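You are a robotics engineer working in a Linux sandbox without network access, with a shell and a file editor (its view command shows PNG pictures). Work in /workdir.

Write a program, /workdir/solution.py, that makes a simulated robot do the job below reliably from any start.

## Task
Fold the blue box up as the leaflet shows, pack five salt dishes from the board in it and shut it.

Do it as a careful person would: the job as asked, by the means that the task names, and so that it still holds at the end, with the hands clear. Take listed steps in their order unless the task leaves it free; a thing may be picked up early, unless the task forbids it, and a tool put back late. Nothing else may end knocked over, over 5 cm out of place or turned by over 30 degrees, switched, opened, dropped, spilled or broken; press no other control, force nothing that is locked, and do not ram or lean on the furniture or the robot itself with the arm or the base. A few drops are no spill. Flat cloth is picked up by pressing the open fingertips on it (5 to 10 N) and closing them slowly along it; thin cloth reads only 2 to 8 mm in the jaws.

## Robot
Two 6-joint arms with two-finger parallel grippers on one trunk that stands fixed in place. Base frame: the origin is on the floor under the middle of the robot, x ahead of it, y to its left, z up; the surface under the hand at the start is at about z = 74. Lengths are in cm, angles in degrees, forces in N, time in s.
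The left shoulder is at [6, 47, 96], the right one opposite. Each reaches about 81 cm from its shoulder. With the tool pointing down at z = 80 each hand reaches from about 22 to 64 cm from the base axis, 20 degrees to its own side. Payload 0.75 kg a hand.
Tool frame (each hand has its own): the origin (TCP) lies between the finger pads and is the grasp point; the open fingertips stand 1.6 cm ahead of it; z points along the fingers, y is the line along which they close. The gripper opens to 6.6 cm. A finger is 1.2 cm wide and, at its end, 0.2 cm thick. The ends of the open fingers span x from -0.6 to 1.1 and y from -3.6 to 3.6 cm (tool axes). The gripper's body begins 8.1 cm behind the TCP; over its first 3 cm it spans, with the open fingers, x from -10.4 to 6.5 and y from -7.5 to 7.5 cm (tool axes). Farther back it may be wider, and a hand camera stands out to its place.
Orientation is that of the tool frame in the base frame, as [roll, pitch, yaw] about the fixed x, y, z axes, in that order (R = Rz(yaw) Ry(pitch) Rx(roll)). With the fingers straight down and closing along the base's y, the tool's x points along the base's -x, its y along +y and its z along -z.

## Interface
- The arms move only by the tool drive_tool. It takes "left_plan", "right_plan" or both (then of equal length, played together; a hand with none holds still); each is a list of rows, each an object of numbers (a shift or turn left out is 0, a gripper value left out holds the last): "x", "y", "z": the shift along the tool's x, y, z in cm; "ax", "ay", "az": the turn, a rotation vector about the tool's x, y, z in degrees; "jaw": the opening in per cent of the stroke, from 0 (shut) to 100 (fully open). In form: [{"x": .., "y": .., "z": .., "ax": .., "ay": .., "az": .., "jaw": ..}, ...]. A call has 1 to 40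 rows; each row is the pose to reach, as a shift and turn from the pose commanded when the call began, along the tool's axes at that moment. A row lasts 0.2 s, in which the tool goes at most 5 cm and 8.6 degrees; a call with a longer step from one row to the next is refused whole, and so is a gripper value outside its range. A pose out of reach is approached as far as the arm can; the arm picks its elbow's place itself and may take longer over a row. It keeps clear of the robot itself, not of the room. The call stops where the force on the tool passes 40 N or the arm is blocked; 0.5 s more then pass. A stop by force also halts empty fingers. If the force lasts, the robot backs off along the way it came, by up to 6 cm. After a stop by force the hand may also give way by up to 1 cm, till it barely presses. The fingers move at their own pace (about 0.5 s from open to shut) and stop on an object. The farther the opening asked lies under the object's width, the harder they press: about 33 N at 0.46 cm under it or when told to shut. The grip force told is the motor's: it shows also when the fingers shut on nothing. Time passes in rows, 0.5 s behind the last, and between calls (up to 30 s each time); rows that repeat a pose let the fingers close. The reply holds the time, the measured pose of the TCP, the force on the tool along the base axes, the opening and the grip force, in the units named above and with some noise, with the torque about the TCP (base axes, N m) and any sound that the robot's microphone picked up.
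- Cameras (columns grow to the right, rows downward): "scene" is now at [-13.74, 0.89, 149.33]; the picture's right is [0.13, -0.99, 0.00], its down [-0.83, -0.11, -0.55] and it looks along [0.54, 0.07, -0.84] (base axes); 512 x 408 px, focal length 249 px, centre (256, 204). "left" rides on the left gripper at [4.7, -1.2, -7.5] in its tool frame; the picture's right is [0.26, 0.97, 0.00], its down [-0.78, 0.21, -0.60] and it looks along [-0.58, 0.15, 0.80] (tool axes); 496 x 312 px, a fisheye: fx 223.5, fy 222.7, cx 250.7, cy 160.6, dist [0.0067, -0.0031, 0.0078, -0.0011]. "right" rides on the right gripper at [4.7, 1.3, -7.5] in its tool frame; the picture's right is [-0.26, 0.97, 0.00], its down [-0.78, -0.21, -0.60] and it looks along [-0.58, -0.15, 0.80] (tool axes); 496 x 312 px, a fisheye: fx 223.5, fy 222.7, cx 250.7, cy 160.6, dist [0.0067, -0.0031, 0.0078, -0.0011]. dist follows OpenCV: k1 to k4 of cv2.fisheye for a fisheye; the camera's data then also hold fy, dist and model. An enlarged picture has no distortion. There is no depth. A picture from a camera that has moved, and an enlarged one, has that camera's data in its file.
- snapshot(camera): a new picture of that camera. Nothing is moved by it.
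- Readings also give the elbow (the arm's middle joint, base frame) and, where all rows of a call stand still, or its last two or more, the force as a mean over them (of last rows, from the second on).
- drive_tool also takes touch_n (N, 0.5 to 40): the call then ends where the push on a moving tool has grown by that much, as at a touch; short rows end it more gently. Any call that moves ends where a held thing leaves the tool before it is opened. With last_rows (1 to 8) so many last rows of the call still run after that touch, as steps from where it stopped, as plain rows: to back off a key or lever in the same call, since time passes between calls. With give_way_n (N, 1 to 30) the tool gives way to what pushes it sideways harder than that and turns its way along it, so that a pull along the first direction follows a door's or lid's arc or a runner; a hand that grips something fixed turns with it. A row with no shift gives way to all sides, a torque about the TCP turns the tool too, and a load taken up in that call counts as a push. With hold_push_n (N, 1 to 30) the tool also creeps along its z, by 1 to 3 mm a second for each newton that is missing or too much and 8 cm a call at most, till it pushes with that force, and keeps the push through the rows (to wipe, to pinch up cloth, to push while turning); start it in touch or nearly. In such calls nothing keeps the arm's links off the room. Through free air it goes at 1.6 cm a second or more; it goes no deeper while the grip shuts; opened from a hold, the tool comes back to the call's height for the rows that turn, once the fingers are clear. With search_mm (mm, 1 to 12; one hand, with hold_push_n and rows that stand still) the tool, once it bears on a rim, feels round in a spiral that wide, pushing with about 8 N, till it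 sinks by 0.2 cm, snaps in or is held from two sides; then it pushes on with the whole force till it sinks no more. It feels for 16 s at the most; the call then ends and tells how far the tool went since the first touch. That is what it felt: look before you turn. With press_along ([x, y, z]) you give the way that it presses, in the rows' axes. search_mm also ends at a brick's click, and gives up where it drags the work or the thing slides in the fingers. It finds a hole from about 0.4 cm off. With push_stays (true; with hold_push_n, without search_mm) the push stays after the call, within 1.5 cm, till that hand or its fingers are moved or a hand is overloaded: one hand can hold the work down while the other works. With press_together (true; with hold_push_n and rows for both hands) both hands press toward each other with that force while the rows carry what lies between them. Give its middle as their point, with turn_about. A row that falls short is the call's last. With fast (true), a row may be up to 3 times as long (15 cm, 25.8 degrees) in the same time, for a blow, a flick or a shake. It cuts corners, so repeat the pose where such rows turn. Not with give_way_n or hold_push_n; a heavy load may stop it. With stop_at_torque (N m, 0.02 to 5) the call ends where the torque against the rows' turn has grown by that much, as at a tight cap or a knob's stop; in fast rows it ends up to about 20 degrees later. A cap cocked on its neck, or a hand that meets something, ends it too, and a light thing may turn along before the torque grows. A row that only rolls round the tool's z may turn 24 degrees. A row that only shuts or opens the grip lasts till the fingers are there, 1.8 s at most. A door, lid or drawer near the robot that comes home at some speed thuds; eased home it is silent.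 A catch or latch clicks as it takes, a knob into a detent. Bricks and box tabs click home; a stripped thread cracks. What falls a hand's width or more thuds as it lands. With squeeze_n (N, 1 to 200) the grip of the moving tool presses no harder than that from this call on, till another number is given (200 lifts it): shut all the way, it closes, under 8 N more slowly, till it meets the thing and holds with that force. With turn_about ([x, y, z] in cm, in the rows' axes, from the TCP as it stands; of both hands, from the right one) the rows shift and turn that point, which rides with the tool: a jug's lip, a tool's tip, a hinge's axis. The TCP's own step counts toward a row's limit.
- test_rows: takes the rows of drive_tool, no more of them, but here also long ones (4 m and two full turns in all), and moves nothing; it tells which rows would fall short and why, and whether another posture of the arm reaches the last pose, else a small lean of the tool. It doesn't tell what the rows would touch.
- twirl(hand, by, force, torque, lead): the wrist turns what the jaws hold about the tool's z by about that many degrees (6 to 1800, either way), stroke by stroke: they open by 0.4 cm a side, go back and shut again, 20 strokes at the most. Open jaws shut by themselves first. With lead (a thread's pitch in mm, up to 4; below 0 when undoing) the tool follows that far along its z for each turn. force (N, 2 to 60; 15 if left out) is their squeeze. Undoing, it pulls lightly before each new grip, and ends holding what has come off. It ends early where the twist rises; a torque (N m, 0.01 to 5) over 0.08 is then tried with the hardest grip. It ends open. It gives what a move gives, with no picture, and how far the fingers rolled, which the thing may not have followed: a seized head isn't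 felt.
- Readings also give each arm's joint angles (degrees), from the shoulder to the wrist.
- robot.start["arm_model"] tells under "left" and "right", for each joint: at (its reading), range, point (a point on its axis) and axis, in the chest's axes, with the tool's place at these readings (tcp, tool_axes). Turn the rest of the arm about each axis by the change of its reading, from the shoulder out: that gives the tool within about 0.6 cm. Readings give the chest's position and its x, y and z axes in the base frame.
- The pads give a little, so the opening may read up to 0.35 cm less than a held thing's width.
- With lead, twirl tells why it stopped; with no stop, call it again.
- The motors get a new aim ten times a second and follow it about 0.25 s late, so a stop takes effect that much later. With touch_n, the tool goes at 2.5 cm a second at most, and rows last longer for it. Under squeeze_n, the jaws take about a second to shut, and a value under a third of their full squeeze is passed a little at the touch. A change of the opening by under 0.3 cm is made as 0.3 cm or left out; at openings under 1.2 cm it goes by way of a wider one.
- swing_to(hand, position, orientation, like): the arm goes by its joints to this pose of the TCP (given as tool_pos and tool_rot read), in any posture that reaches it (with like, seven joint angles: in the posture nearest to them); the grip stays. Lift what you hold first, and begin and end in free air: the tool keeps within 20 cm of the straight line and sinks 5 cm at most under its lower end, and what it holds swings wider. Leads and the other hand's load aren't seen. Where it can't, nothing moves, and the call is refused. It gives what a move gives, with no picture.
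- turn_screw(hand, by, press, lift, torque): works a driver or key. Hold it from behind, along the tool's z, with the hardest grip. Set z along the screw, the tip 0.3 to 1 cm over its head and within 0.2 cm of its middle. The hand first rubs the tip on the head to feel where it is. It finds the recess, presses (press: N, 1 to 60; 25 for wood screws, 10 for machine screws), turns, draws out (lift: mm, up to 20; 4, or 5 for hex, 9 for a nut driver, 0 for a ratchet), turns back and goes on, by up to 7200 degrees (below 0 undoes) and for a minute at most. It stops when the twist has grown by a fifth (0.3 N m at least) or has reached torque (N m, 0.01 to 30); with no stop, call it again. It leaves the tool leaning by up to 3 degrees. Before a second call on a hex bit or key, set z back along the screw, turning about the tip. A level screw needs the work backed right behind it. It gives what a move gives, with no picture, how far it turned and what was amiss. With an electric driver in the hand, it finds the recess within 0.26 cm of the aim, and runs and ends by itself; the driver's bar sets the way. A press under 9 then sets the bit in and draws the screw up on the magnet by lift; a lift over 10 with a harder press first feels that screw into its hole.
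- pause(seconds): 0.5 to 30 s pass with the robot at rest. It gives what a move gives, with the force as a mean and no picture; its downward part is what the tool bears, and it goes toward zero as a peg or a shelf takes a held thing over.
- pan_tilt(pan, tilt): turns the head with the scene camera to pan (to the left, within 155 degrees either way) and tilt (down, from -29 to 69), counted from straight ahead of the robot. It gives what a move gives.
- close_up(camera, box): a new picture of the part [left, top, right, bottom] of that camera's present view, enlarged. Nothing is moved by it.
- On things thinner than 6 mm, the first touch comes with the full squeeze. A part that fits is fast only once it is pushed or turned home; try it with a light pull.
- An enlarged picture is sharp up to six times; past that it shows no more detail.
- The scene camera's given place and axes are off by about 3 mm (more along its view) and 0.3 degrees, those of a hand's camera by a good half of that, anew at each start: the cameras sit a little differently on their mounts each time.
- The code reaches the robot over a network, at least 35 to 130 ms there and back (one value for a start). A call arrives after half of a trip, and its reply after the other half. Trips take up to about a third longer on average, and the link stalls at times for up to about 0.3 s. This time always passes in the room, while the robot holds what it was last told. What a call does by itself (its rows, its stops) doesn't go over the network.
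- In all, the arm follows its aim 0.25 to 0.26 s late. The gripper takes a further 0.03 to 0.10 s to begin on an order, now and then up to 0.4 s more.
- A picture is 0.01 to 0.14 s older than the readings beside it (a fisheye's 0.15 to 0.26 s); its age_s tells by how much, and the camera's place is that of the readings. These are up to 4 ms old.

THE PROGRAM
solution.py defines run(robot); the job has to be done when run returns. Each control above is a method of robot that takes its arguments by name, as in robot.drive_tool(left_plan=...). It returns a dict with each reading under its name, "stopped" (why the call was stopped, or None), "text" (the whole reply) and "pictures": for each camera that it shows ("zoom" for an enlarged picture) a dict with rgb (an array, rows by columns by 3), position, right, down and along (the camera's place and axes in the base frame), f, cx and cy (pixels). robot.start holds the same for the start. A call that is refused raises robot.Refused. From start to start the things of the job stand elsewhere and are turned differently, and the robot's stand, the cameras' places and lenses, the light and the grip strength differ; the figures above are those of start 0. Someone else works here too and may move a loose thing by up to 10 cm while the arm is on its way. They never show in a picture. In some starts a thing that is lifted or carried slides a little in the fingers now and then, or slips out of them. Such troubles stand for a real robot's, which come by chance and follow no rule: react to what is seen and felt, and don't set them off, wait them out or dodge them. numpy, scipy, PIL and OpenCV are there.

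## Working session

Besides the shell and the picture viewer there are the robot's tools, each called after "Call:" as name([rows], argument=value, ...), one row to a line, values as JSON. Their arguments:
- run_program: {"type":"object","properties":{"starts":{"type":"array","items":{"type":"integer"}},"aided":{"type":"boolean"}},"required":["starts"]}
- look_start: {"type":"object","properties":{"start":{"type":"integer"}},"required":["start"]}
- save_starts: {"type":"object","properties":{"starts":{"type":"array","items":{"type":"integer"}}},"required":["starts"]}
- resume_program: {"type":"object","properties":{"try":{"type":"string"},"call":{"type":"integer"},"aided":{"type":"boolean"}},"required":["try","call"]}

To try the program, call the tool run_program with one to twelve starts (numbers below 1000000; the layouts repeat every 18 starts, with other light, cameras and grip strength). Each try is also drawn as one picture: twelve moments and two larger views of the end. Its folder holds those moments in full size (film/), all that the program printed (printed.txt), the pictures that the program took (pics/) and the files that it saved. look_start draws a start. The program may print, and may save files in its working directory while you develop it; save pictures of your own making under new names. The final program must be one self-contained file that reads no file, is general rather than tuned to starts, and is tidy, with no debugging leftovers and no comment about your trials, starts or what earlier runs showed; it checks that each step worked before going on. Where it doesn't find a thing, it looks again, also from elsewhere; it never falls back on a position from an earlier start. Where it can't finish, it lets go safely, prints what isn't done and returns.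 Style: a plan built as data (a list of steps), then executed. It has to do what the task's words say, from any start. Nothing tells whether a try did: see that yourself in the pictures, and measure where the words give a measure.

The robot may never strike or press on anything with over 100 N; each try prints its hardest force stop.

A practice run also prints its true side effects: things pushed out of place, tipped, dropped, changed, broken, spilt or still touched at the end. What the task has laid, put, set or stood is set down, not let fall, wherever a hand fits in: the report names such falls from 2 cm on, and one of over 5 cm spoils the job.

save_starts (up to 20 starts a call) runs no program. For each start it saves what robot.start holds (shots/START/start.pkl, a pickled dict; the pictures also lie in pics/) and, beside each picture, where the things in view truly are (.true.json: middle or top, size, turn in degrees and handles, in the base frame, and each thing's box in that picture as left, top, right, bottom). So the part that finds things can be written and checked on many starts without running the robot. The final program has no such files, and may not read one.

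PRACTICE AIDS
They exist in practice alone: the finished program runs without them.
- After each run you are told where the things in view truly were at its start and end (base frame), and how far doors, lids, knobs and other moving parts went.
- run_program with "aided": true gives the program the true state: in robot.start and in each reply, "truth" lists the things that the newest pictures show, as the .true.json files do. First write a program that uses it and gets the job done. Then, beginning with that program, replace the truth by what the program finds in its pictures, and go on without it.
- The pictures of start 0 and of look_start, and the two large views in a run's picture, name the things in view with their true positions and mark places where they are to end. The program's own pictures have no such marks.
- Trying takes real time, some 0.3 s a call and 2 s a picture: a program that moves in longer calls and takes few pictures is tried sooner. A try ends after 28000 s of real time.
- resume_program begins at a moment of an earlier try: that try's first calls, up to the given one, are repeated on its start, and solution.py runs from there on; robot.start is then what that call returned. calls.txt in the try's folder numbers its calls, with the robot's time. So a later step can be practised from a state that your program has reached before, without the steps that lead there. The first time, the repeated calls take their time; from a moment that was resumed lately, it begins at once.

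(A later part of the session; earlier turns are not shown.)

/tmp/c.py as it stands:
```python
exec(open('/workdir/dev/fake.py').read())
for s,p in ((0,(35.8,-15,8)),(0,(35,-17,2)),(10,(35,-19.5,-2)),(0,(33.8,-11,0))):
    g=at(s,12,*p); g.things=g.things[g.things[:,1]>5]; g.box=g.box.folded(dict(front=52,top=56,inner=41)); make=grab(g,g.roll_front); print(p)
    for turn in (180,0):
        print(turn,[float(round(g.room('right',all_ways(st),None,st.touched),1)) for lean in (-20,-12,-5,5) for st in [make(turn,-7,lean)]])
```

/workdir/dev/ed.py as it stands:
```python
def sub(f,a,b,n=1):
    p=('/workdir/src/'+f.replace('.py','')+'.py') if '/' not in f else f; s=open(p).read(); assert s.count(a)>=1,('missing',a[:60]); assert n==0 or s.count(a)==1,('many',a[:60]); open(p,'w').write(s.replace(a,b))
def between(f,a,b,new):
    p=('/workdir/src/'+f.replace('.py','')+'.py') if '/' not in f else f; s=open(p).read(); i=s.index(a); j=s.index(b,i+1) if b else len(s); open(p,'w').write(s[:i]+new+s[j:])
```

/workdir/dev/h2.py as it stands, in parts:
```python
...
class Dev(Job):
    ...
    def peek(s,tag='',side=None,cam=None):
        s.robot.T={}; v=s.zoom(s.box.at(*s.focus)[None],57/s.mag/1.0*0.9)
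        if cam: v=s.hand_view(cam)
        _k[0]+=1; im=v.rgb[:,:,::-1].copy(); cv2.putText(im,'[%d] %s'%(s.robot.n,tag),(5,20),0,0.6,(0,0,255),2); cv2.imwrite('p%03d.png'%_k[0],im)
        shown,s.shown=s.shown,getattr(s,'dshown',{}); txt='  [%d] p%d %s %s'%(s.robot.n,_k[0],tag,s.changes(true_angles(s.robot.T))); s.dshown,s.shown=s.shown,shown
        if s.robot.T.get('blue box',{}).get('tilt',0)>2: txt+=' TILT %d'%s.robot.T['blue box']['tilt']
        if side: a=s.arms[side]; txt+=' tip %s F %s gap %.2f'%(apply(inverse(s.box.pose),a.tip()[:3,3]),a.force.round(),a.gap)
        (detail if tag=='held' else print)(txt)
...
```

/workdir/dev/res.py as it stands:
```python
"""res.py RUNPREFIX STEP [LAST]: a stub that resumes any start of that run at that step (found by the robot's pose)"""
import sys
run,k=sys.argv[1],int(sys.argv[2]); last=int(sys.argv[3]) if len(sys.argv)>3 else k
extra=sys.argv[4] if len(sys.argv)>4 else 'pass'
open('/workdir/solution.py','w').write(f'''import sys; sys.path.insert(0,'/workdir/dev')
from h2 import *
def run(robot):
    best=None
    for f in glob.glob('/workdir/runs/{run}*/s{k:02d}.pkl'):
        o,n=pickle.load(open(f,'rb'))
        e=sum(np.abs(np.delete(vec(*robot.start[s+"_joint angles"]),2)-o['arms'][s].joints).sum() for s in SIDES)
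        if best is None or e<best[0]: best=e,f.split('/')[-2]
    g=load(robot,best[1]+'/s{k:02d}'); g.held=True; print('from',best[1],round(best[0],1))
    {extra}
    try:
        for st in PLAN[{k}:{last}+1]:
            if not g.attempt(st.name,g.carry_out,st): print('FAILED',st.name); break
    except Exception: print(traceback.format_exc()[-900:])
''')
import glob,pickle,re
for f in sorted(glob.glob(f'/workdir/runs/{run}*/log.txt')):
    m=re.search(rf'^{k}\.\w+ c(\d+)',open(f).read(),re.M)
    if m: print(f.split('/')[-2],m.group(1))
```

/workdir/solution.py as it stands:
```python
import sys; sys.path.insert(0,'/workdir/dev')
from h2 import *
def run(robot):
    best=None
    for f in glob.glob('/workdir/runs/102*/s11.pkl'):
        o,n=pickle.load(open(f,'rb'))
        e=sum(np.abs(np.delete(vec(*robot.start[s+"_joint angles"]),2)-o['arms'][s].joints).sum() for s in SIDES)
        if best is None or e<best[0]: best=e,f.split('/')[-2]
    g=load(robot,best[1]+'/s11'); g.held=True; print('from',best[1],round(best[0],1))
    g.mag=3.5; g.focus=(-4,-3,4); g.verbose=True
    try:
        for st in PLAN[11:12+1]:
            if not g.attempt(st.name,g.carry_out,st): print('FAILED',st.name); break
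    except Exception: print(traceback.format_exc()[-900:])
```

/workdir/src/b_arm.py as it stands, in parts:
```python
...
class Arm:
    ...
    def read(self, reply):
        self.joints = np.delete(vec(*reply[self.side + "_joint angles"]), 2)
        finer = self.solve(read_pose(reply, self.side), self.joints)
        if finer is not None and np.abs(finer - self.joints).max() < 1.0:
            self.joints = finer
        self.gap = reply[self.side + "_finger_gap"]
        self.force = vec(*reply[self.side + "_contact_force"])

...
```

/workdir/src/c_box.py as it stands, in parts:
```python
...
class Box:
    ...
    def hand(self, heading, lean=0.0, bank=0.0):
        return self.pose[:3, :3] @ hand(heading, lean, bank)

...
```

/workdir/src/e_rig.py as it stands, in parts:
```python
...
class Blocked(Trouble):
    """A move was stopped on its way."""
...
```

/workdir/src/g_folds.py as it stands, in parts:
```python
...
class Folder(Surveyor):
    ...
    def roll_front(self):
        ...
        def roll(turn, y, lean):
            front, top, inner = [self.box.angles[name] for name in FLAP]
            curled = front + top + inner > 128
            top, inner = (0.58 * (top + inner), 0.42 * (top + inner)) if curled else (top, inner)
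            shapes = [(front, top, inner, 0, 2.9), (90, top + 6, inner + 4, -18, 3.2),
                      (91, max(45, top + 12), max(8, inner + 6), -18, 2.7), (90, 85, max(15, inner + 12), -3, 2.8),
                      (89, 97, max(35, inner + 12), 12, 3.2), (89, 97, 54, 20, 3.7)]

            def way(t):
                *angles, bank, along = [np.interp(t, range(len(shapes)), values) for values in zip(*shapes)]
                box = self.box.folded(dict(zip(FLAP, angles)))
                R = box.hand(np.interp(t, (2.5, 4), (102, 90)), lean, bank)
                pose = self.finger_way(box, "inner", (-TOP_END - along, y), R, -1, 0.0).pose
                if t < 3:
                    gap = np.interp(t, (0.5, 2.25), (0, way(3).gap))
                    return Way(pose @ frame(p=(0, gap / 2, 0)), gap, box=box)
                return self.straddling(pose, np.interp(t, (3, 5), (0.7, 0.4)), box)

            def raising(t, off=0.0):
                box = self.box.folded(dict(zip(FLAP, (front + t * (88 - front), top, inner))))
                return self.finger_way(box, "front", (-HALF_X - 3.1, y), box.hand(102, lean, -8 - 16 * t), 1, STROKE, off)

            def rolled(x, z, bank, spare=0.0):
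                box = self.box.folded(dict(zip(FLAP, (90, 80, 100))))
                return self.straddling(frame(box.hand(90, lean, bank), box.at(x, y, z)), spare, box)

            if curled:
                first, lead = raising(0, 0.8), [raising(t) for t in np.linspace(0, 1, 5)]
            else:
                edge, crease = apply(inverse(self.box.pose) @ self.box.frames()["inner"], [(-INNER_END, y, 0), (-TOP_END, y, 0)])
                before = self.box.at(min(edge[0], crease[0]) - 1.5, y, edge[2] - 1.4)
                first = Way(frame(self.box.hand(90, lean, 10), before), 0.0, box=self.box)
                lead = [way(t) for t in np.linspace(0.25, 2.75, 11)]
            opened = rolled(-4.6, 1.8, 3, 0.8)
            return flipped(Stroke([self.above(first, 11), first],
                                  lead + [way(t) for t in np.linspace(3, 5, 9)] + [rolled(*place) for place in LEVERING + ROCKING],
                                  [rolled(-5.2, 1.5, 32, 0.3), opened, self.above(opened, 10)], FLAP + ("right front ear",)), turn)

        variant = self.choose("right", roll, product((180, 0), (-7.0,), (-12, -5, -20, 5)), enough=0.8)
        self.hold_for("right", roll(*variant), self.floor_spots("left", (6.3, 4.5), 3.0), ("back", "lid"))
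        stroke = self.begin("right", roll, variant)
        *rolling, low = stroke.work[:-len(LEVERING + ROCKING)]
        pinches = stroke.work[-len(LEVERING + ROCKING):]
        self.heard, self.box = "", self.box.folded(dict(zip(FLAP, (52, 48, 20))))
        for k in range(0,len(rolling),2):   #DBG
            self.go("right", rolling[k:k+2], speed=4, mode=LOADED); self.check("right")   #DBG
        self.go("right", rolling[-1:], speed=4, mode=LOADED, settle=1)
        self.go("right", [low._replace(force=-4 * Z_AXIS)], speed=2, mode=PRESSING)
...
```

Call:
resume_program(try="102_start46", call=304, aided=true)

```text
start 46: the program ran to its end; ended at 802 s after 73 calls; force stops 2, the hardest at 40 N; side effects: gift box is still touched; gift box back is still touched; picture: runs/112_start46/film.png
truly, at the start (base frame, cm): blue box middle [33.1, -27.0, 74.1], turned -110.0 degrees; salt dish middle [38.9, 6.9, 76.4], turned -3.0 degrees; blue box inside top [33.2, -27.1, 74.3], turned -110.0 degrees; salt dish middle [38.5, -1.1, 76.4], turned -3.0 degrees; salt dish middle [46.7, 10.5, 76.4], turned -3.0 degrees; salt dish middle [39.3, 14.9, 76.4], turned -3.0 degrees; salt dish middle [46.3, 2.5, 76.4], turned -3.0 degrees; blue box left side middle [38.2, -12.8, 74.1], turned to 0.0 degrees (shut 90.0, open 0.0); blue box left back ear middle [45.7, -15.5, 74.1], turned to 0.0 degrees (shut 90.0, open 0.0); blue box back wall middle [40.7, -29.8, 74.1], turned to -0.0 degrees (shut 90.0, open 0.0); blue box left front ear middle [30.4, -10.0, 74.1], turned to 0.0 degrees (shut 90.0, open 0.0); blue box front wall middle [25.4, -24.3, 74.1], turned to -0.0 degrees (shut 90.0, open 0.0); blue box wall top middle [23.3, -23.5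, 74.1], turned to -0.0 degrees (shut 90.0, open 0.0); blue box left lid wing middle [52.9, -19.1, 74.1], turned to 0.0 degrees (shut 90.0, open 0.0); blue box inner wall middle [21.2, -22.7, 74.1], turned to 0.0 degrees (shut 90.0, open 0.0); blue box lid middle [47.9, -32.3, 74.1], turned to -0.0 degrees (shut 90.0, open 0.0)
truly, at the end (base frame, cm): blue box middle [35.5, -16.9, 74.1], turned -91.0 degrees; salt dish middle [39.2, 11.4, 76.4], turned -3.0 degrees; blue box inside top [35.6, -17.0, 74.3], turned -91.0 degrees; salt dish middle [38.8, 3.4, 76.4], turned -3.0 degrees; salt dish middle [47.0, 15.0, 76.4], turned -3.0 degrees; salt dish middle [39.6, 19.3, 76.4], turned -3.0 degrees; salt dish middle [46.6, 7.0, 76.4], turned -3.0 degrees; blue box left back ear middle [41.7, -6.2, 76.0], turned to 84.7 degrees (shut 90.0, open 0.0); blue box back wall middle [43.6, -17.1, 74.1], turned to 0.1 degrees (shut 90.0, open 0.0); blue box left side middle [35.8, -3.9, 76.1], turned to 91.9 degrees (shut 90.0, open 0.0); blue box wall top middle [29.6, -16.8, 78.1], turned to 80.6 degrees (shut 90.0, open 0.0); blue box inner wall middle [30.0, -16.8, 76.3], turned to 98.2 degrees (shut 90.0, open 0.0); blue box lid middle [51.1, -17.3, 74.9], turned to 7.7 degrees (shut 90.0, open 0.0); blue box front wall middle [29.3, -16.8, 76.1], turned to 89.3 degrees (shut 90.0, open 0.0); blue box left lid wing middle [51.7, -3.2, 75.3], turned to 13.0 degrees (shut 90.0, open 0.0); blue box right side middle [35.2, -30.0, 76.1], turned to 91.9 degrees (shut 90.0, open 0.0)
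truly, parts that move: blue box left side turns from 90 (shut) to 0 (open) degrees: 0 at the start, -0.1 to 159.3 on the way, 91.9 at the end; blue box left back ear turns from 90 (shut) to 0 (open) degrees: 0 at the start, -74.8 to 143.7 on the way, 84.7 at the end; blue box back wall turns from 90 (shut) to 0 (open) degrees: -0 at the start, -0.4 to 11 on the way, 0.1 at the end; blue box left front ear turns from 90 (shut) to 0 (open) degrees: 0 at the start, -74.9 to 148.3 on the way, 88.3 at the end; blue box front wall turns from 90 (shut) to 0 (open) degrees: -0 at the start, -0.1 to 91.2 on the way, 89.3 at the end; blue box wall top turns from 90 (shut) to 0 (open) degrees: -0 at the start, -0 to 99.1 on the way, 80.6 at the end; blue box left lid wing turns from 90 (shut) to 0 (open) degrees: 0 at the start, 0 to 13.3 on the way, 13 at the end; blue box inner wall turns from 90 (shut) to 0 (open) degrees: 0 at the start, 0 to 109.1 on the way, 98.2 at the end
```

```bash
cd /workdir; for r in $(ls -d runs/* | tail -1); do echo == $r; cut -c1-150 $r/detail.txt | head -50; done; python3 dev/res.py 102 12 12 'g.mag=3.5; g.focus=(-4,-3,4); g.verbose=True; exec(open("/workdir/dev/once.py").read(),globals(),locals())' >/dev/null; cat > dev/once.py <<'EOF'
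def _chk(side,g=g,n=[0]):
    g.peek('held',side=side); a=g.arms['right']
    if not n[0] and a.push[2]<-3.5: n[0]=1; raise Blocked('test')
g.check=_chk
EOF
```

```text
== runs/112_start46
from 102_start46 0.9
11.raise_front c304
   right under_flap 1.4 [-12.4, 10, 40, -12]
   left holder 1.3 [6.6, [4.5, 6.0], -25, 36]
  [306] ls=92 rbe=89
  [311] lid=6 lw=11 ERR lw 0/11
  [316] p1 held front=86 top=4 back=3 ls=92 lfe=89 lbe=85 rs=92 rfe=89 tip [-7.71 -9.06  8.4 ] F [-10.  -3.  -1.] gap 6.59
  [322] front=47 top=1 rfe=88
12.roll_front c322
   right roll 1.1 [180, -7.0, -20]
   left holder 0.9 [6.6, [6.3, 6.0], -25, 42]
  [325] inner=1 lid=1 lw=2
  [331] lid=8 lw=13 ERR lw 0/13
  [335] p2 held front=71 back=0 lid=8 lw=13 tip [-9.24 -6.92  7.04] F [ 5. 13. -6.] gap 0.00
  [337] p3 held front=91 top=6 inner=5 tip [-6.33 -7.04  7.65] F [ 2. 12. -5.] gap 1.11
  [339] p4 held top=19 inner=13 rfe=96 tip [-5.55 -7.17  7.04] F [-4.  4. 11.] gap 2.41
  [341] p5 held top=42 rfe=102 tip [-4.89 -7.33  5.91] F [ 0.  4. 12.] gap 3.60
  [343] p6 held top=64 tip [-4.55 -7.33  4.87] F [-8. -8.  6.] gap 4.20
  [345] p7 held top=86 rbe=89 tip [-4.5  -7.09  3.84] F [-8. -8.  7.] gap 4.19
  [347] p8 held top=95 tip [-4.52 -6.95  3.38] F [-10.  -7.  10.] gap 4.17
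  [349] p9 held top=99 inner=27 rfe=95 tip [-4.55 -6.85  2.44] F [-8. -7.  9.] gap 4.19
  [351] p10 held inner=36 tip [-4.77 -6.83  2.04] F [-9. -6. 10.] gap 3.91
  [353] p11 held inner=42 tip [-4.93 -6.91  1.76] F [-8. -7. 10.] gap 3.93
  [357] p12 held inner=52 rfe=92 tip [-5.25 -7.07  1.15] F [-5. -4. 10.] gap 3.77
  [359] p13 held top=90 inner=66 tip [-5.45 -7.05  1.22] F [-16. -10.  19.] gap 3.29
  [361] p14 held top=68 inner=109 tip [-6.23 -6.9   1.56] F [-18.  -8.  23.] gap 2.41
  [363] p15 held top=77 inner=104 tip [-6.44 -6.88  1.57] F [-19.  -9.  19.] gap 2.53
  [365] p16 held  tip [-6.46 -6.84  1.63] F [-20. -10.  19.] gap 2.67
  [367] p17 held  tip [-6.46 -6.83  1.64] F [-12.  -6.  15.] gap 2.72
  [369] p18 held rfe=90 tip [-5.86 -6.69  1.93] F [ 8. 14. -4.] gap 0.84
  NOTE 370  click, click
  [371] p19 held top=80 inner=101 tip [-6.31 -6.81  1.73] F [-9. -2. 14.] gap 2.11
  [377] front=89 top=81 inner=98 ERR top 53/81 lw 0/13
```

Call:
resume_program(try="102_start41", call=300, aided=true)

```text
start 41: the program ran to its end; ended at 940 s after 220 calls; force stops 9, the hardest at 45 N; side effects: none; picture: runs/113_start41/film.png
truly, at the start (base frame, cm): blue box middle [34.4, -12.7, 74.1], turned -69.0 degrees; salt dish middle [37.8, 14.0, 76.4], turned -90.0 degrees; blue box inside top [34.6, -12.6, 74.3], turned -69.0 degrees; salt dish middle [41.8, 21.5, 76.4], turned -90.0 degrees; salt dish middle [49.8, 21.5, 76.4], turned -90.0 degrees; salt dish middle [45.8, 13.9, 76.4], turned -90.0 degrees; salt dish middle [33.8, 21.6, 76.4], turned -90.0 degrees; board middle [41.8, 17.7, 74.6], turned -90.0 degrees; blue box back wall middle [42.0, -9.7, 74.1], turned to -0.0 degrees (shut 90.0, open 0.0); blue box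 front wall middle [26.9, -15.7, 74.1], turned to -0.0 degrees (shut 90.0, open 0.0); blue box left side middle [28.9, 1.4, 74.1], turned to 0.0 degrees (shut 90.0, open 0.0); blue box wall top middle [24.7, -16.5, 74.1], turned to -0.0 degrees (shut 90.0, open 0.0); blue box left back ear middle [36.4, 4.3, 74.1], turned to 0.0 degrees (shut 90.0, open 0.0); blue box inner wall middle [22.7, -17.3, 74.1], turned to 0.0 degrees (shut 90.0, open 0.0); blue box lid middle [49.1, -7.0, 74.1], turned to -0.0 degrees (shut 90.0, open 0.0); blue box left front ear middle [21.2, -1.7, 74.1], turned to 0.0 degrees (shut 90.0, open 0.0)
truly, at the end (base frame, cm): blue box middle [35.1, -13.0, 74.1], turned -78.0 degrees; salt dish middle [37.8, 14.0, 76.4], turned -90.0 degrees; blue box inside top [35.3, -13.0, 74.3], turned -78.0 degrees; salt dish middle [41.8, 21.5, 76.4], turned -90.0 degrees; salt dish middle [49.8, 21.5, 76.4], turned -90.0 degrees; salt dish middle [45.8, 13.9, 76.4], turned -90.0 degrees; salt dish middle [33.8, 21.6, 76.4], turned -90.0 degrees; blue box left back ear middle [38.7, -1.1, 76.1], turned to 84.5 degrees (shut 90.0, open 0.0); blue box inner wall middle [27.9, -14.6, 79.5], turned to 23.5 degrees (shut 90.0, open 0.0); blue box left side middle [32.3, -0.2, 76.1], turned to 90.5 degrees (shut 90.0, open 0.0); blue box wall top middle [26.8, -14.8, 77.6], turned to 48.5 degrees (shut 90.0, open 0.0); blue box right front ear middle [31.6, -24.7, 76.0], turned to 88.3 degrees (shut 90.0, open 0.0); blue box front wall middle [27.9, -14.6, 75.7], turned to 52.0 degrees (shut 90.0, open 0.0); blue box left lid wing middle [47.7, 4.2, 74.2], turned to 0.9 degrees (shut 90.0, open 0.0); blue box left front ear middle [27.0, -3.8, 76.1],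 turned to 87.6 degrees (shut 90.0, open 0.0); blue box right side middle [37.9, -25.8, 76.1], turned to 91.3 degrees (shut 90.0, open 0.0)
truly, parts that move: blue box back wall turns from 90 (shut) to 0 (open) degrees: -0 at the start, -0.4 to 1.3 on the way, -0 at the end; blue box front wall turns from 90 (shut) to 0 (open) degrees: -0 at the start, -0 to 91.8 on the way, 52 at the end; blue box left side turns from 90 (shut) to 0 (open) degrees: 0 at the start, 0 to 92 on the way, 90.5 at the end; blue box wall top turns from 90 (shut) to 0 (open) degrees: -0 at the start, -0 to 99.1 on the way, 48.5 at the end; blue box left back ear turns from 90 (shut) to 0 (open) degrees: 0 at the start, 0 to 84.7 on the way, 84.5 at the end; blue box inner wall turns from 90 (shut) to 0 (open) degrees: 0 at the start, 0 to 52.5 on the way, 23.5 at the end; blue box lid turns from 90 (shut) to 0 (open) degrees: -0 at the start, -0 to 0.5 on the way, 0 at the end; blue box left front ear turns from 90 (shut) to 0 (open) degrees: 0 at the start, 0 to 113.8 on the way, 87.6 at the end
```

```bash
cd /workdir; for r in $(ls -d runs/* | tail -1); do echo == $r; cut -c1-150 $r/detail.txt | head -70; done
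```

```text
== runs/113_start41
from 102_start41 0.7
12.roll_front c300
   right slide 1.5 [0, 0]
  [304] rs=92 rbe=90
  [310] p1 held front=50 lfe=88 rs=92 rfe=89 rbe=90 tip [ -1.78 -14.44   1.51] F [12.  8. -6.] gap 0.22
   right roll 0.9 [180, -7.0, -12]
   left holder 1.5 [6.6, [6.3, 6.0], -25, 36]
  [323] p2 held front=72 ls=90 lbe=85 tip [-9.01 -6.9   7.15] F [ 5. 11. -8.] gap 0.00
  [325] p3 held front=91 top=6 inner=5 tip [-6.36 -6.98  7.65] F [ 5. 12. -7.] gap 1.16
  [327] p4 held top=22 inner=13 rfe=95 tip [-5.28 -7.    6.99] F [-11.  -9.   9.] gap 2.35
  [329] p5 held top=42 rfe=100 tip [-4.98 -7.21  5.66] F [-2.  2. 13.] gap 3.54
  [331] p6 held top=58 tip [-4.78 -7.24  5.02] F [-11.  -8.   7.] gap 4.10
  [333] p7 held top=82 tip [-4.65 -7.1   3.97] F [-10.  -8.   6.] gap 4.12
  [335] p8 held top=94 tip [-4.51 -6.93  3.37] F [-11.  -7.  11.] gap 4.08
  [337] p9 held top=98 inner=26 rfe=95 tip [-4.6  -6.82  2.65] F [-9. -6.  8.] gap 4.14
  [339] p10 held inner=38 tip [-4.82 -7.05  1.86] F [-7. -6.  7.] gap 3.88
  [341] p11 held inner=42 tip [-4.97 -7.08  1.74] F [-6. -5.  8.] gap 3.88
  [345] p12 held inner=52 rfe=91 tip [-5.29 -7.05  1.13] F [-4. -8.  4.] gap 3.91
   trouble test
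  [352] (35.8 -14.1 9) top=56 inner=23 lfe=88
   right roll 1.2 [0, -7.0, -20]
   left holder 0.5 [3.5, [6.3, 9.0], -25, 30]
  [364] p13 held front=62 top=56 inner=23 rfe=89 tip [-4.95 -6.19  3.09] F [ 7. 10. -9.] gap 6.60
  [366] p14 held front=71 tip [-4.26 -6.14  4.02] F [ 5. 12. -8.] gap 6.60
  NOTE 367 r6 r held
  [370] p15 held front=62 tip [-5.07 -7.32  2.45] F [-2. -1. -9.] gap 3.71
  [372] p16 held  tip [-5.17 -7.13  2.12] F [-10. -11.   4.] gap 3.70
  [374] p17 held front=65 tip [-5.23 -6.87  1.95] F [-12. -13.   4.] gap 3.72
  [376] p18 held  tip [-5.33 -6.67  1.79] F [-13. -12.   5.] gap 3.72
  [378] p19 held  tip [-5.44 -6.62  1.7 ] F [-14. -12.   6.] gap 3.72
  [382] p20 held  tip [-5.57 -6.59  1.3 ] F [-14. -11.   7.] gap 3.76
  [384] p21 held front=91 top=28 inner=11 lfe=102 rfe=102 tip [-5.4  -6.38  1.5 ] F [-13. -10.  16.] gap 1.10
  [386] p22 held top=39 lfe=113 rfe=113 tip [-5.54 -6.41  1.49] F [-15. -10.  10.] gap 1.54
  [388] p23 held top=46 tip [-5.66 -6.34  1.62] F [-14. -10.   9.] gap 1.87
  [390] p24 held top=49 inner=15 tip [-5.71 -6.34  1.72] F [-11.  -9.   9.] gap 1.99
  [392] p25 held  tip [-5.81 -6.29  1.72] F [12. 12.  7.] gap 2.02
  [394] p26 held front=82 top=11 inner=9 lfe=89 rfe=89 tip [-5.51 -6.2   2.25] F [11. 14. -8.] gap 0.35
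  [396] p27 held front=91 top=35 inner=14 ls=87 lfe=102 rfe=102 tip [-5.86 -6.17  2.18] F [-9. -5. 12.] gap 1.24
  [398] p28 held front=84 top=8 inner=11 lfe=89 rfe=89 tip [-5.71 -6.1   2.32] F [ 8. 14. -5.] gap 0.31
  [400] p29 held front=91 top=34 inner=14 lfe=105 rfe=105 tip [-5.86 -6.17  2.24] F [-9. -5. 13.] gap 1.21
  [402] p30 held front=85 top=7 inner=10 lfe=89 rfe=89 tip [-5.66 -6.08  2.38] F [ 7. 14. -4.] gap 0.30
  [404] p31 held front=91 top=34 inner=14 lfe=98 rfe=98 tip [-5.84 -6.18  2.28] F [-7. -5. 12.] gap 1.18
   trouble the tabs do not click into their slots
  [412] (36.2 -14.2 12) top=35 inner=18 ls=87 ERR inner 10/18 top 45/35
   right roll 1.2 [180, -7.0, -20]
   left holder 1.0 [3.5, [6.3, 6.0], -25, 42]
  [414]  ERR top 45/35
  [424] p32 held front=70 top=40 inner=22 rfe=89 tip [-5.62 -7.    6.83] F [ 6. 11. -4.] gap 0.00
  [426] p33 held front=80 top=53 inner=28 tip [-3.47 -7.08  5.92] F [0. 5. 7.] gap 1.18
  [428] p34 held front=69 top=64 inner=31 tip [-3.87 -7.1   5.58] F [3. 5. 9.] gap 2.30
  [430] p35 held front=54 top=77 inner=36 tip [-4.46 -7.21  5.12] F [ 3.  8. 10.] gap 3.44
  [432] p36 held front=45 top=84 ls=90 tip [-4.63 -7.29  4.51] F [-9. -8. 13.] gap 4.13
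  [434] p37 held  tip [-4.61 -7.51  4.2 ] F [ -8. -13.  18.] gap 4.15
  [436] p38 held  tip [-4.56 -7.73  3.88] F [-11. -21.  30.] gap 4.31
  NOTE 437 r2 r force
  NOTE 439 r4 r force
  NOTE 441 r5 r force
   trouble the right hand meets too much force
  [449] top=48 inner=24 ls=91
   right roll 1.2 [180, -7.0, -20]
   left holder 1.0 [3.5, [6.3, 6.0], -25, 42]
  [460] p39 held front=71 top=55 inner=24 tip [-4.9  -6.9   6.17] F [ 7. 12. -5.] gap 0.00
  [462] p40 held front=80 top=74 inner=30 tip [-3.08 -7.21  4.68] F [1. 5. 8.] gap 1.14
  [464] p41 held front=68 top=77 inner=34 tip [-3.47 -7.26  4.93] F [ 8. 11. -3.] gap 2.18
  [466] p42 held front=61 top=82 inner=36 tip [-3.56 -7.21  4.82] F [ 6.  9. 19.] gap 3.14
  [468] p43 held  tip [-3.45 -7.3   4.67] F [-2. -9. 24.] gap 3.71
  [470] p44 held  tip [-3.45 -7.5   4.39] F [ -3. -12.  36.] gap 3.73
  NOTE 471 r2 r force
  NOTE 473 r4 r force
  NOTE 475 r3 r force
```

```bash
cd /workdir; cat > /tmp/e.py <<'EOF'
exec(open('/workdir/dev/ed.py').read())
sub('g_folds','curled = front + top + inner > 128','curled = front + top + inner > 120')
sub('g_folds','''            shapes = [(front, top, inner, 0, 2.9), (90, top + 6, inner + 4, -18, 3.2),
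                      (91, max(45, top + 12), max(8, inner + 6), -18, 2.7), (90, 85, max(15, inner + 12), -3, 2.8),
''','''            shapes = [(front, top, inner, 0, 2.9), (90, top + 6, inner + 4, -18, 3.2),
                      (91, max(45, top + 8), max(8, inner + 6), -18 - 6 * curled, 2.7), (90, 85, max(15, inner + 12), -3, 2.8),
''')
sub('g_folds','''                if t < 3:
''','''                if t < 3 and not curled:
''')
sub('g_folds','np.interp(t, (3, 5), (0.7, 0.4)), box)','np.interp(t, (3.5, 5), (-0.6 if curled else 0.7, 0.4)), box)')
sub('g_folds','''(-HALF_X - 3.1, y), box.hand(102, lean, -8 - 16 * t), 1, STROKE, off)''','''(-HALF_X - 3.2, y), box.hand(102, lean, -8 - 18 * t), 1, STROKE, off)''')
sub('g_folds','''[raising(t) for t in np.linspace(0, 1, 5)]''','''[raising(t, -0.6 * t) for t in np.linspace(0, 1, 5)]
                lead += [way(t) for t in np.linspace(2, 2.75, 4)]''')
sub('g_folds','''(6.3, 4.5), 3.0), ("back", "lid"))''','''(6.3, 4.5), 3.0), ("back", "lid"), 20.0)''')
EOF
python3 /tmp/e.py; export OMP_NUM_THREADS=1 OPENBLAS_NUM_THREADS=1;python3 /tmp/c.py | cut -c1-150 | head -60; sed -i 's/g.verbose=True;/g.verbose=True; PLAN[12]=PLAN[12]._replace(tries=1);/' solution.py
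```

```text
(35.8, -15, 8)
180 [-0.2, -0.5, -0.8, -1.5]
0 [1.2, 1.3, 1.0, -0.7]
(35, -17, 2)
180 [-2.1, -2.9, -2.7, -0.2]
0 [0.5, 0.7, 0.9, -0.1]
(35, -19.5, -2)
180 [-2.8, -2.2, -0.9, -0.1]
0 [0.3, 0.4, 0.5, 0.0]
(33.8, -11, 0)
180 [-1.3, -2.4, -2.9, -0.2]
0 [-0.8, -0.5, 0.0, 0.2]
```

Call:
resume_program(try="102_start41", call=300, aided=true)

```text
start 41: the program ran to its end; ended at 792 s after 104 calls; force stops 0; side effects: gift box is still touched; gift box back is still touched; picture: runs/114_start41/film.png
truly, at the start (base frame, cm): blue box middle [34.4, -12.7, 74.1], turned -69.0 degrees; salt dish middle [37.8, 14.0, 76.4], turned -90.0 degrees; blue box inside top [34.6, -12.6, 74.3], turned -69.0 degrees; salt dish middle [41.8, 21.5, 76.4], turned -90.0 degrees; salt dish middle [49.8, 21.5, 76.4], turned -90.0 degrees; salt dish middle [45.8, 13.9, 76.4], turned -90.0 degrees; salt dish middle [33.8, 21.6, 76.4], turned -90.0 degrees; board middle [41.8, 17.7, 74.6], turned -90.0 degrees; blue box back wall middle [42.0, -9.7, 74.1], turned to -0.0 degrees (shut 90.0, open 0.0); blue box front wall middle [26.9, -15.7, 74.1], turned to -0.0 degrees (shut 90.0, open 0.0); blue box left side middle [28.9, 1.4, 74.1], turned to 0.0 degrees (shut 90.0, open 0.0); blue box wall top middle [24.7, -16.5, 74.1], turned to -0.0 degrees (shut 90.0, open 0.0); blue box left back ear middle [36.4, 4.3, 74.1], turned to 0.0 degrees (shut 90.0, open 0.0); blue box inner wall middle [22.7, -17.3, 74.1], turned to 0.0 degrees (shut 90.0, open 0.0); blue box lid middle [49.1, -7.0, 74.1], turned to -0.0 degrees (shut 90.0, open 0.0); blue box left front ear middle [21.2, -1.7, 74.1], turned to 0.0 degrees (shut 90.0, open 0.0)
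truly, at the end (base frame, cm): blue box middle [35.0, -13.2, 74.1], turned -81.0 degrees; salt dish middle [37.8, 14.0, 76.4], turned -90.0 degrees; blue box inside top [35.2, -13.2, 74.3], turned -81.0 degrees; salt dish middle [41.8, 21.5, 76.4], turned -90.0 degrees; salt dish middle [45.8, 13.9, 76.4], turned -90.0 degrees; salt dish middle [33.8, 21.6, 76.4], turned -90.0 degrees; blue box left back ear middle [39.2, -1.4, 76.1], turned to 84.6 degrees (shut 90.0, open 0.0); blue box left side middle [32.9, -0.2, 76.1], turned to 89.9 degrees (shut 90.0, open 0.0); blue box wall top middle [29.2, -14.1, 78.1], turned to 80.3 degrees (shut 90.0, open 0.0); blue box back wall middle [43.0, -11.9, 74.1], turned to 0.1 degrees (shut 90.0, open 0.0); blue box inner wall middle [29.6, -14.1, 76.3], turned to 98.5 degrees (shut 90.0, open 0.0); blue box left lid wing middle [48.5, 3.3, 74.2], turned to 1.0 degrees (shut 90.0, open 0.0); blue box front wall middle [28.9, -14.2, 76.1], turned to 89.3 degrees (shut 90.0, open 0.0); blue box right side middle [37.1, -26.1, 76.1], turned to 91.7 degrees (shut 90.0, open 0.0); blue box lid middle [50.5, -10.6, 74.2], turned to 0.0 degrees (shut 90.0, open 0.0); blue box right back ear middle [42.5, -23.0, 76.0], turned to 89.3 degrees (shut 90.0, open 0.0)
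truly, parts that move: blue box back wall turns from 90 (shut) to 0 (open) degrees: -0 at the start, -0.7 to 0.5 on the way, 0.1 at the end; blue box front wall turns from 90 (shut) to 0 (open) degrees: -0 at the start, -0 to 91.1 on the way, 89.3 at the end; blue box left side turns from 90 (shut) to 0 (open) degrees: 0 at the start, 0 to 92 on the way, 89.9 at the end; blue box wall top turns from 90 (shut) to 0 (open) degrees: -0 at the start, -0 to 99.1 on the way, 80.3 at the end; blue box left back ear turns from 90 (shut) to 0 (open) degrees: 0 at the start, 0 to 84.7 on the way, 84.6 at the end; blue box inner wall turns from 90 (shut) to 0 (open) degrees: 0 at the start, 0 to 105 on the way, 98.5 at the end; blue box lid turns from 90 (shut) to 0 (open) degrees: -0 at the start, -0 to 0.5 on the way, 0 at the end; blue box left front ear turns from 90 (shut) to 0 (open) degrees: 0 at the start, 0 to 99.1 on the way, 89.5 at the end
```

```bash
cd /workdir; for r in $(ls -d runs/* | tail -1); do echo == $r; sed -n '/trouble test/,$p' $r/detail.txt | cut -c1-150 | head -40; done
```

```text
== runs/114_start41
   trouble test
  [352] (35.8 -13.9 8) top=56 inner=24 lfe=88 ERR inner 33/24 top 48/56
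   right roll 1.2 [0, -7.0, -20]
   left holder 0.5 [3.5, [6.3, 9.0], -25, 30]
  [364] p13 held front=65 top=56 inner=24 lfe=89 rfe=89 tip [-4.75 -6.12  3.39] F [ 6. 12. -8.] gap 6.60
  [366] p14 held front=80 tip [-3.73 -6.09  4.33] F [ 5. 12. -8.] gap 6.60
  [368] p15 held front=86 top=59 tip [-3.68 -7.21  4.49] F [ 3. 11. -6.] gap 2.54
  [370] p16 held top=88 inner=35 tip [-3.76 -7.56  3.26] F [-5. -8.  9.] gap 2.50
  [372] p17 held top=98 inner=44 tip [-3.96 -7.54  2.75] F [-4. -8.  9.] gap 2.47
  [374] p18 held inner=51 tip [-3.9  -7.43  2.35] F [-4. -7. 11.] gap 2.48
  [376] p19 held inner=58 tip [-4.18 -7.3   1.97] F [-4. -8.  9.] gap 2.98
  [378] p20 held  tip [-4.34 -7.21  1.83] F [-2. -7. 11.] gap 3.47
  [380] p21 held  tip [-4.35 -7.2   1.86] F [-2. -6. 13.] gap 3.48
  [384] p22 held  tip [-4.5  -7.28  1.47] F [ 2. -5. 17.] gap 3.94
  [386] p23 held front=91 top=87 inner=71 tip [-4.53 -7.23  1.4 ] F [-4. -5. 22.] gap 3.02
  [388] p24 held top=76 inner=88 tip [-4.85 -7.21  1.65] F [-3. -7. 24.] gap 3.06
  [390] p25 held top=69 inner=104 lfe=91 rfe=91 tip [-5.22 -7.19  1.69] F [-1. -6. 23.] gap 2.90
  [392] p26 held top=76 tip [-5.58 -7.14  1.67] F [-2. -7. 22.] gap 2.74
  [394] p27 held  tip [-5.71 -7.09  1.68] F [ 2. -4. 20.] gap 2.75
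  [396] p28 held  tip [-5.56 -6.75  1.76] F [15. 20. -8.] gap 0.86
  NOTE 397  click, click
  [398] p29 held top=80 inner=100 tip [-6.22 -6.96  1.38] F [-6. -4. 14.] gap 2.35
  [404] front=89 top=80 inner=98 ERR top 72/80
```

```bash
cd /workdir; grep -n "DBG" -r src; wc -l src/*
```

```text
src/g_folds.py:265:        for k in range(0,len(rolling),2):   #DBG
src/g_folds.py:266:            self.go("right", rolling[k:k+2], speed=4, mode=LOADED); self.check("right")   #DBG
   101 src/a_geometry.py
   144 src/b_arm.py
   117 src/c_box.py
    62 src/c_hand.py
   300 src/d_vision.py
   136 src/d_with_track.py
   158 src/e_rig.py
    86 src/e_watch.py
   203 src/f_bench.py
   165 src/f_survey.py
   470 src/g_folds.py
   118 src/h_pack.py
     6 src/head.txt
   133 src/i_plan.py
  2199 total
```

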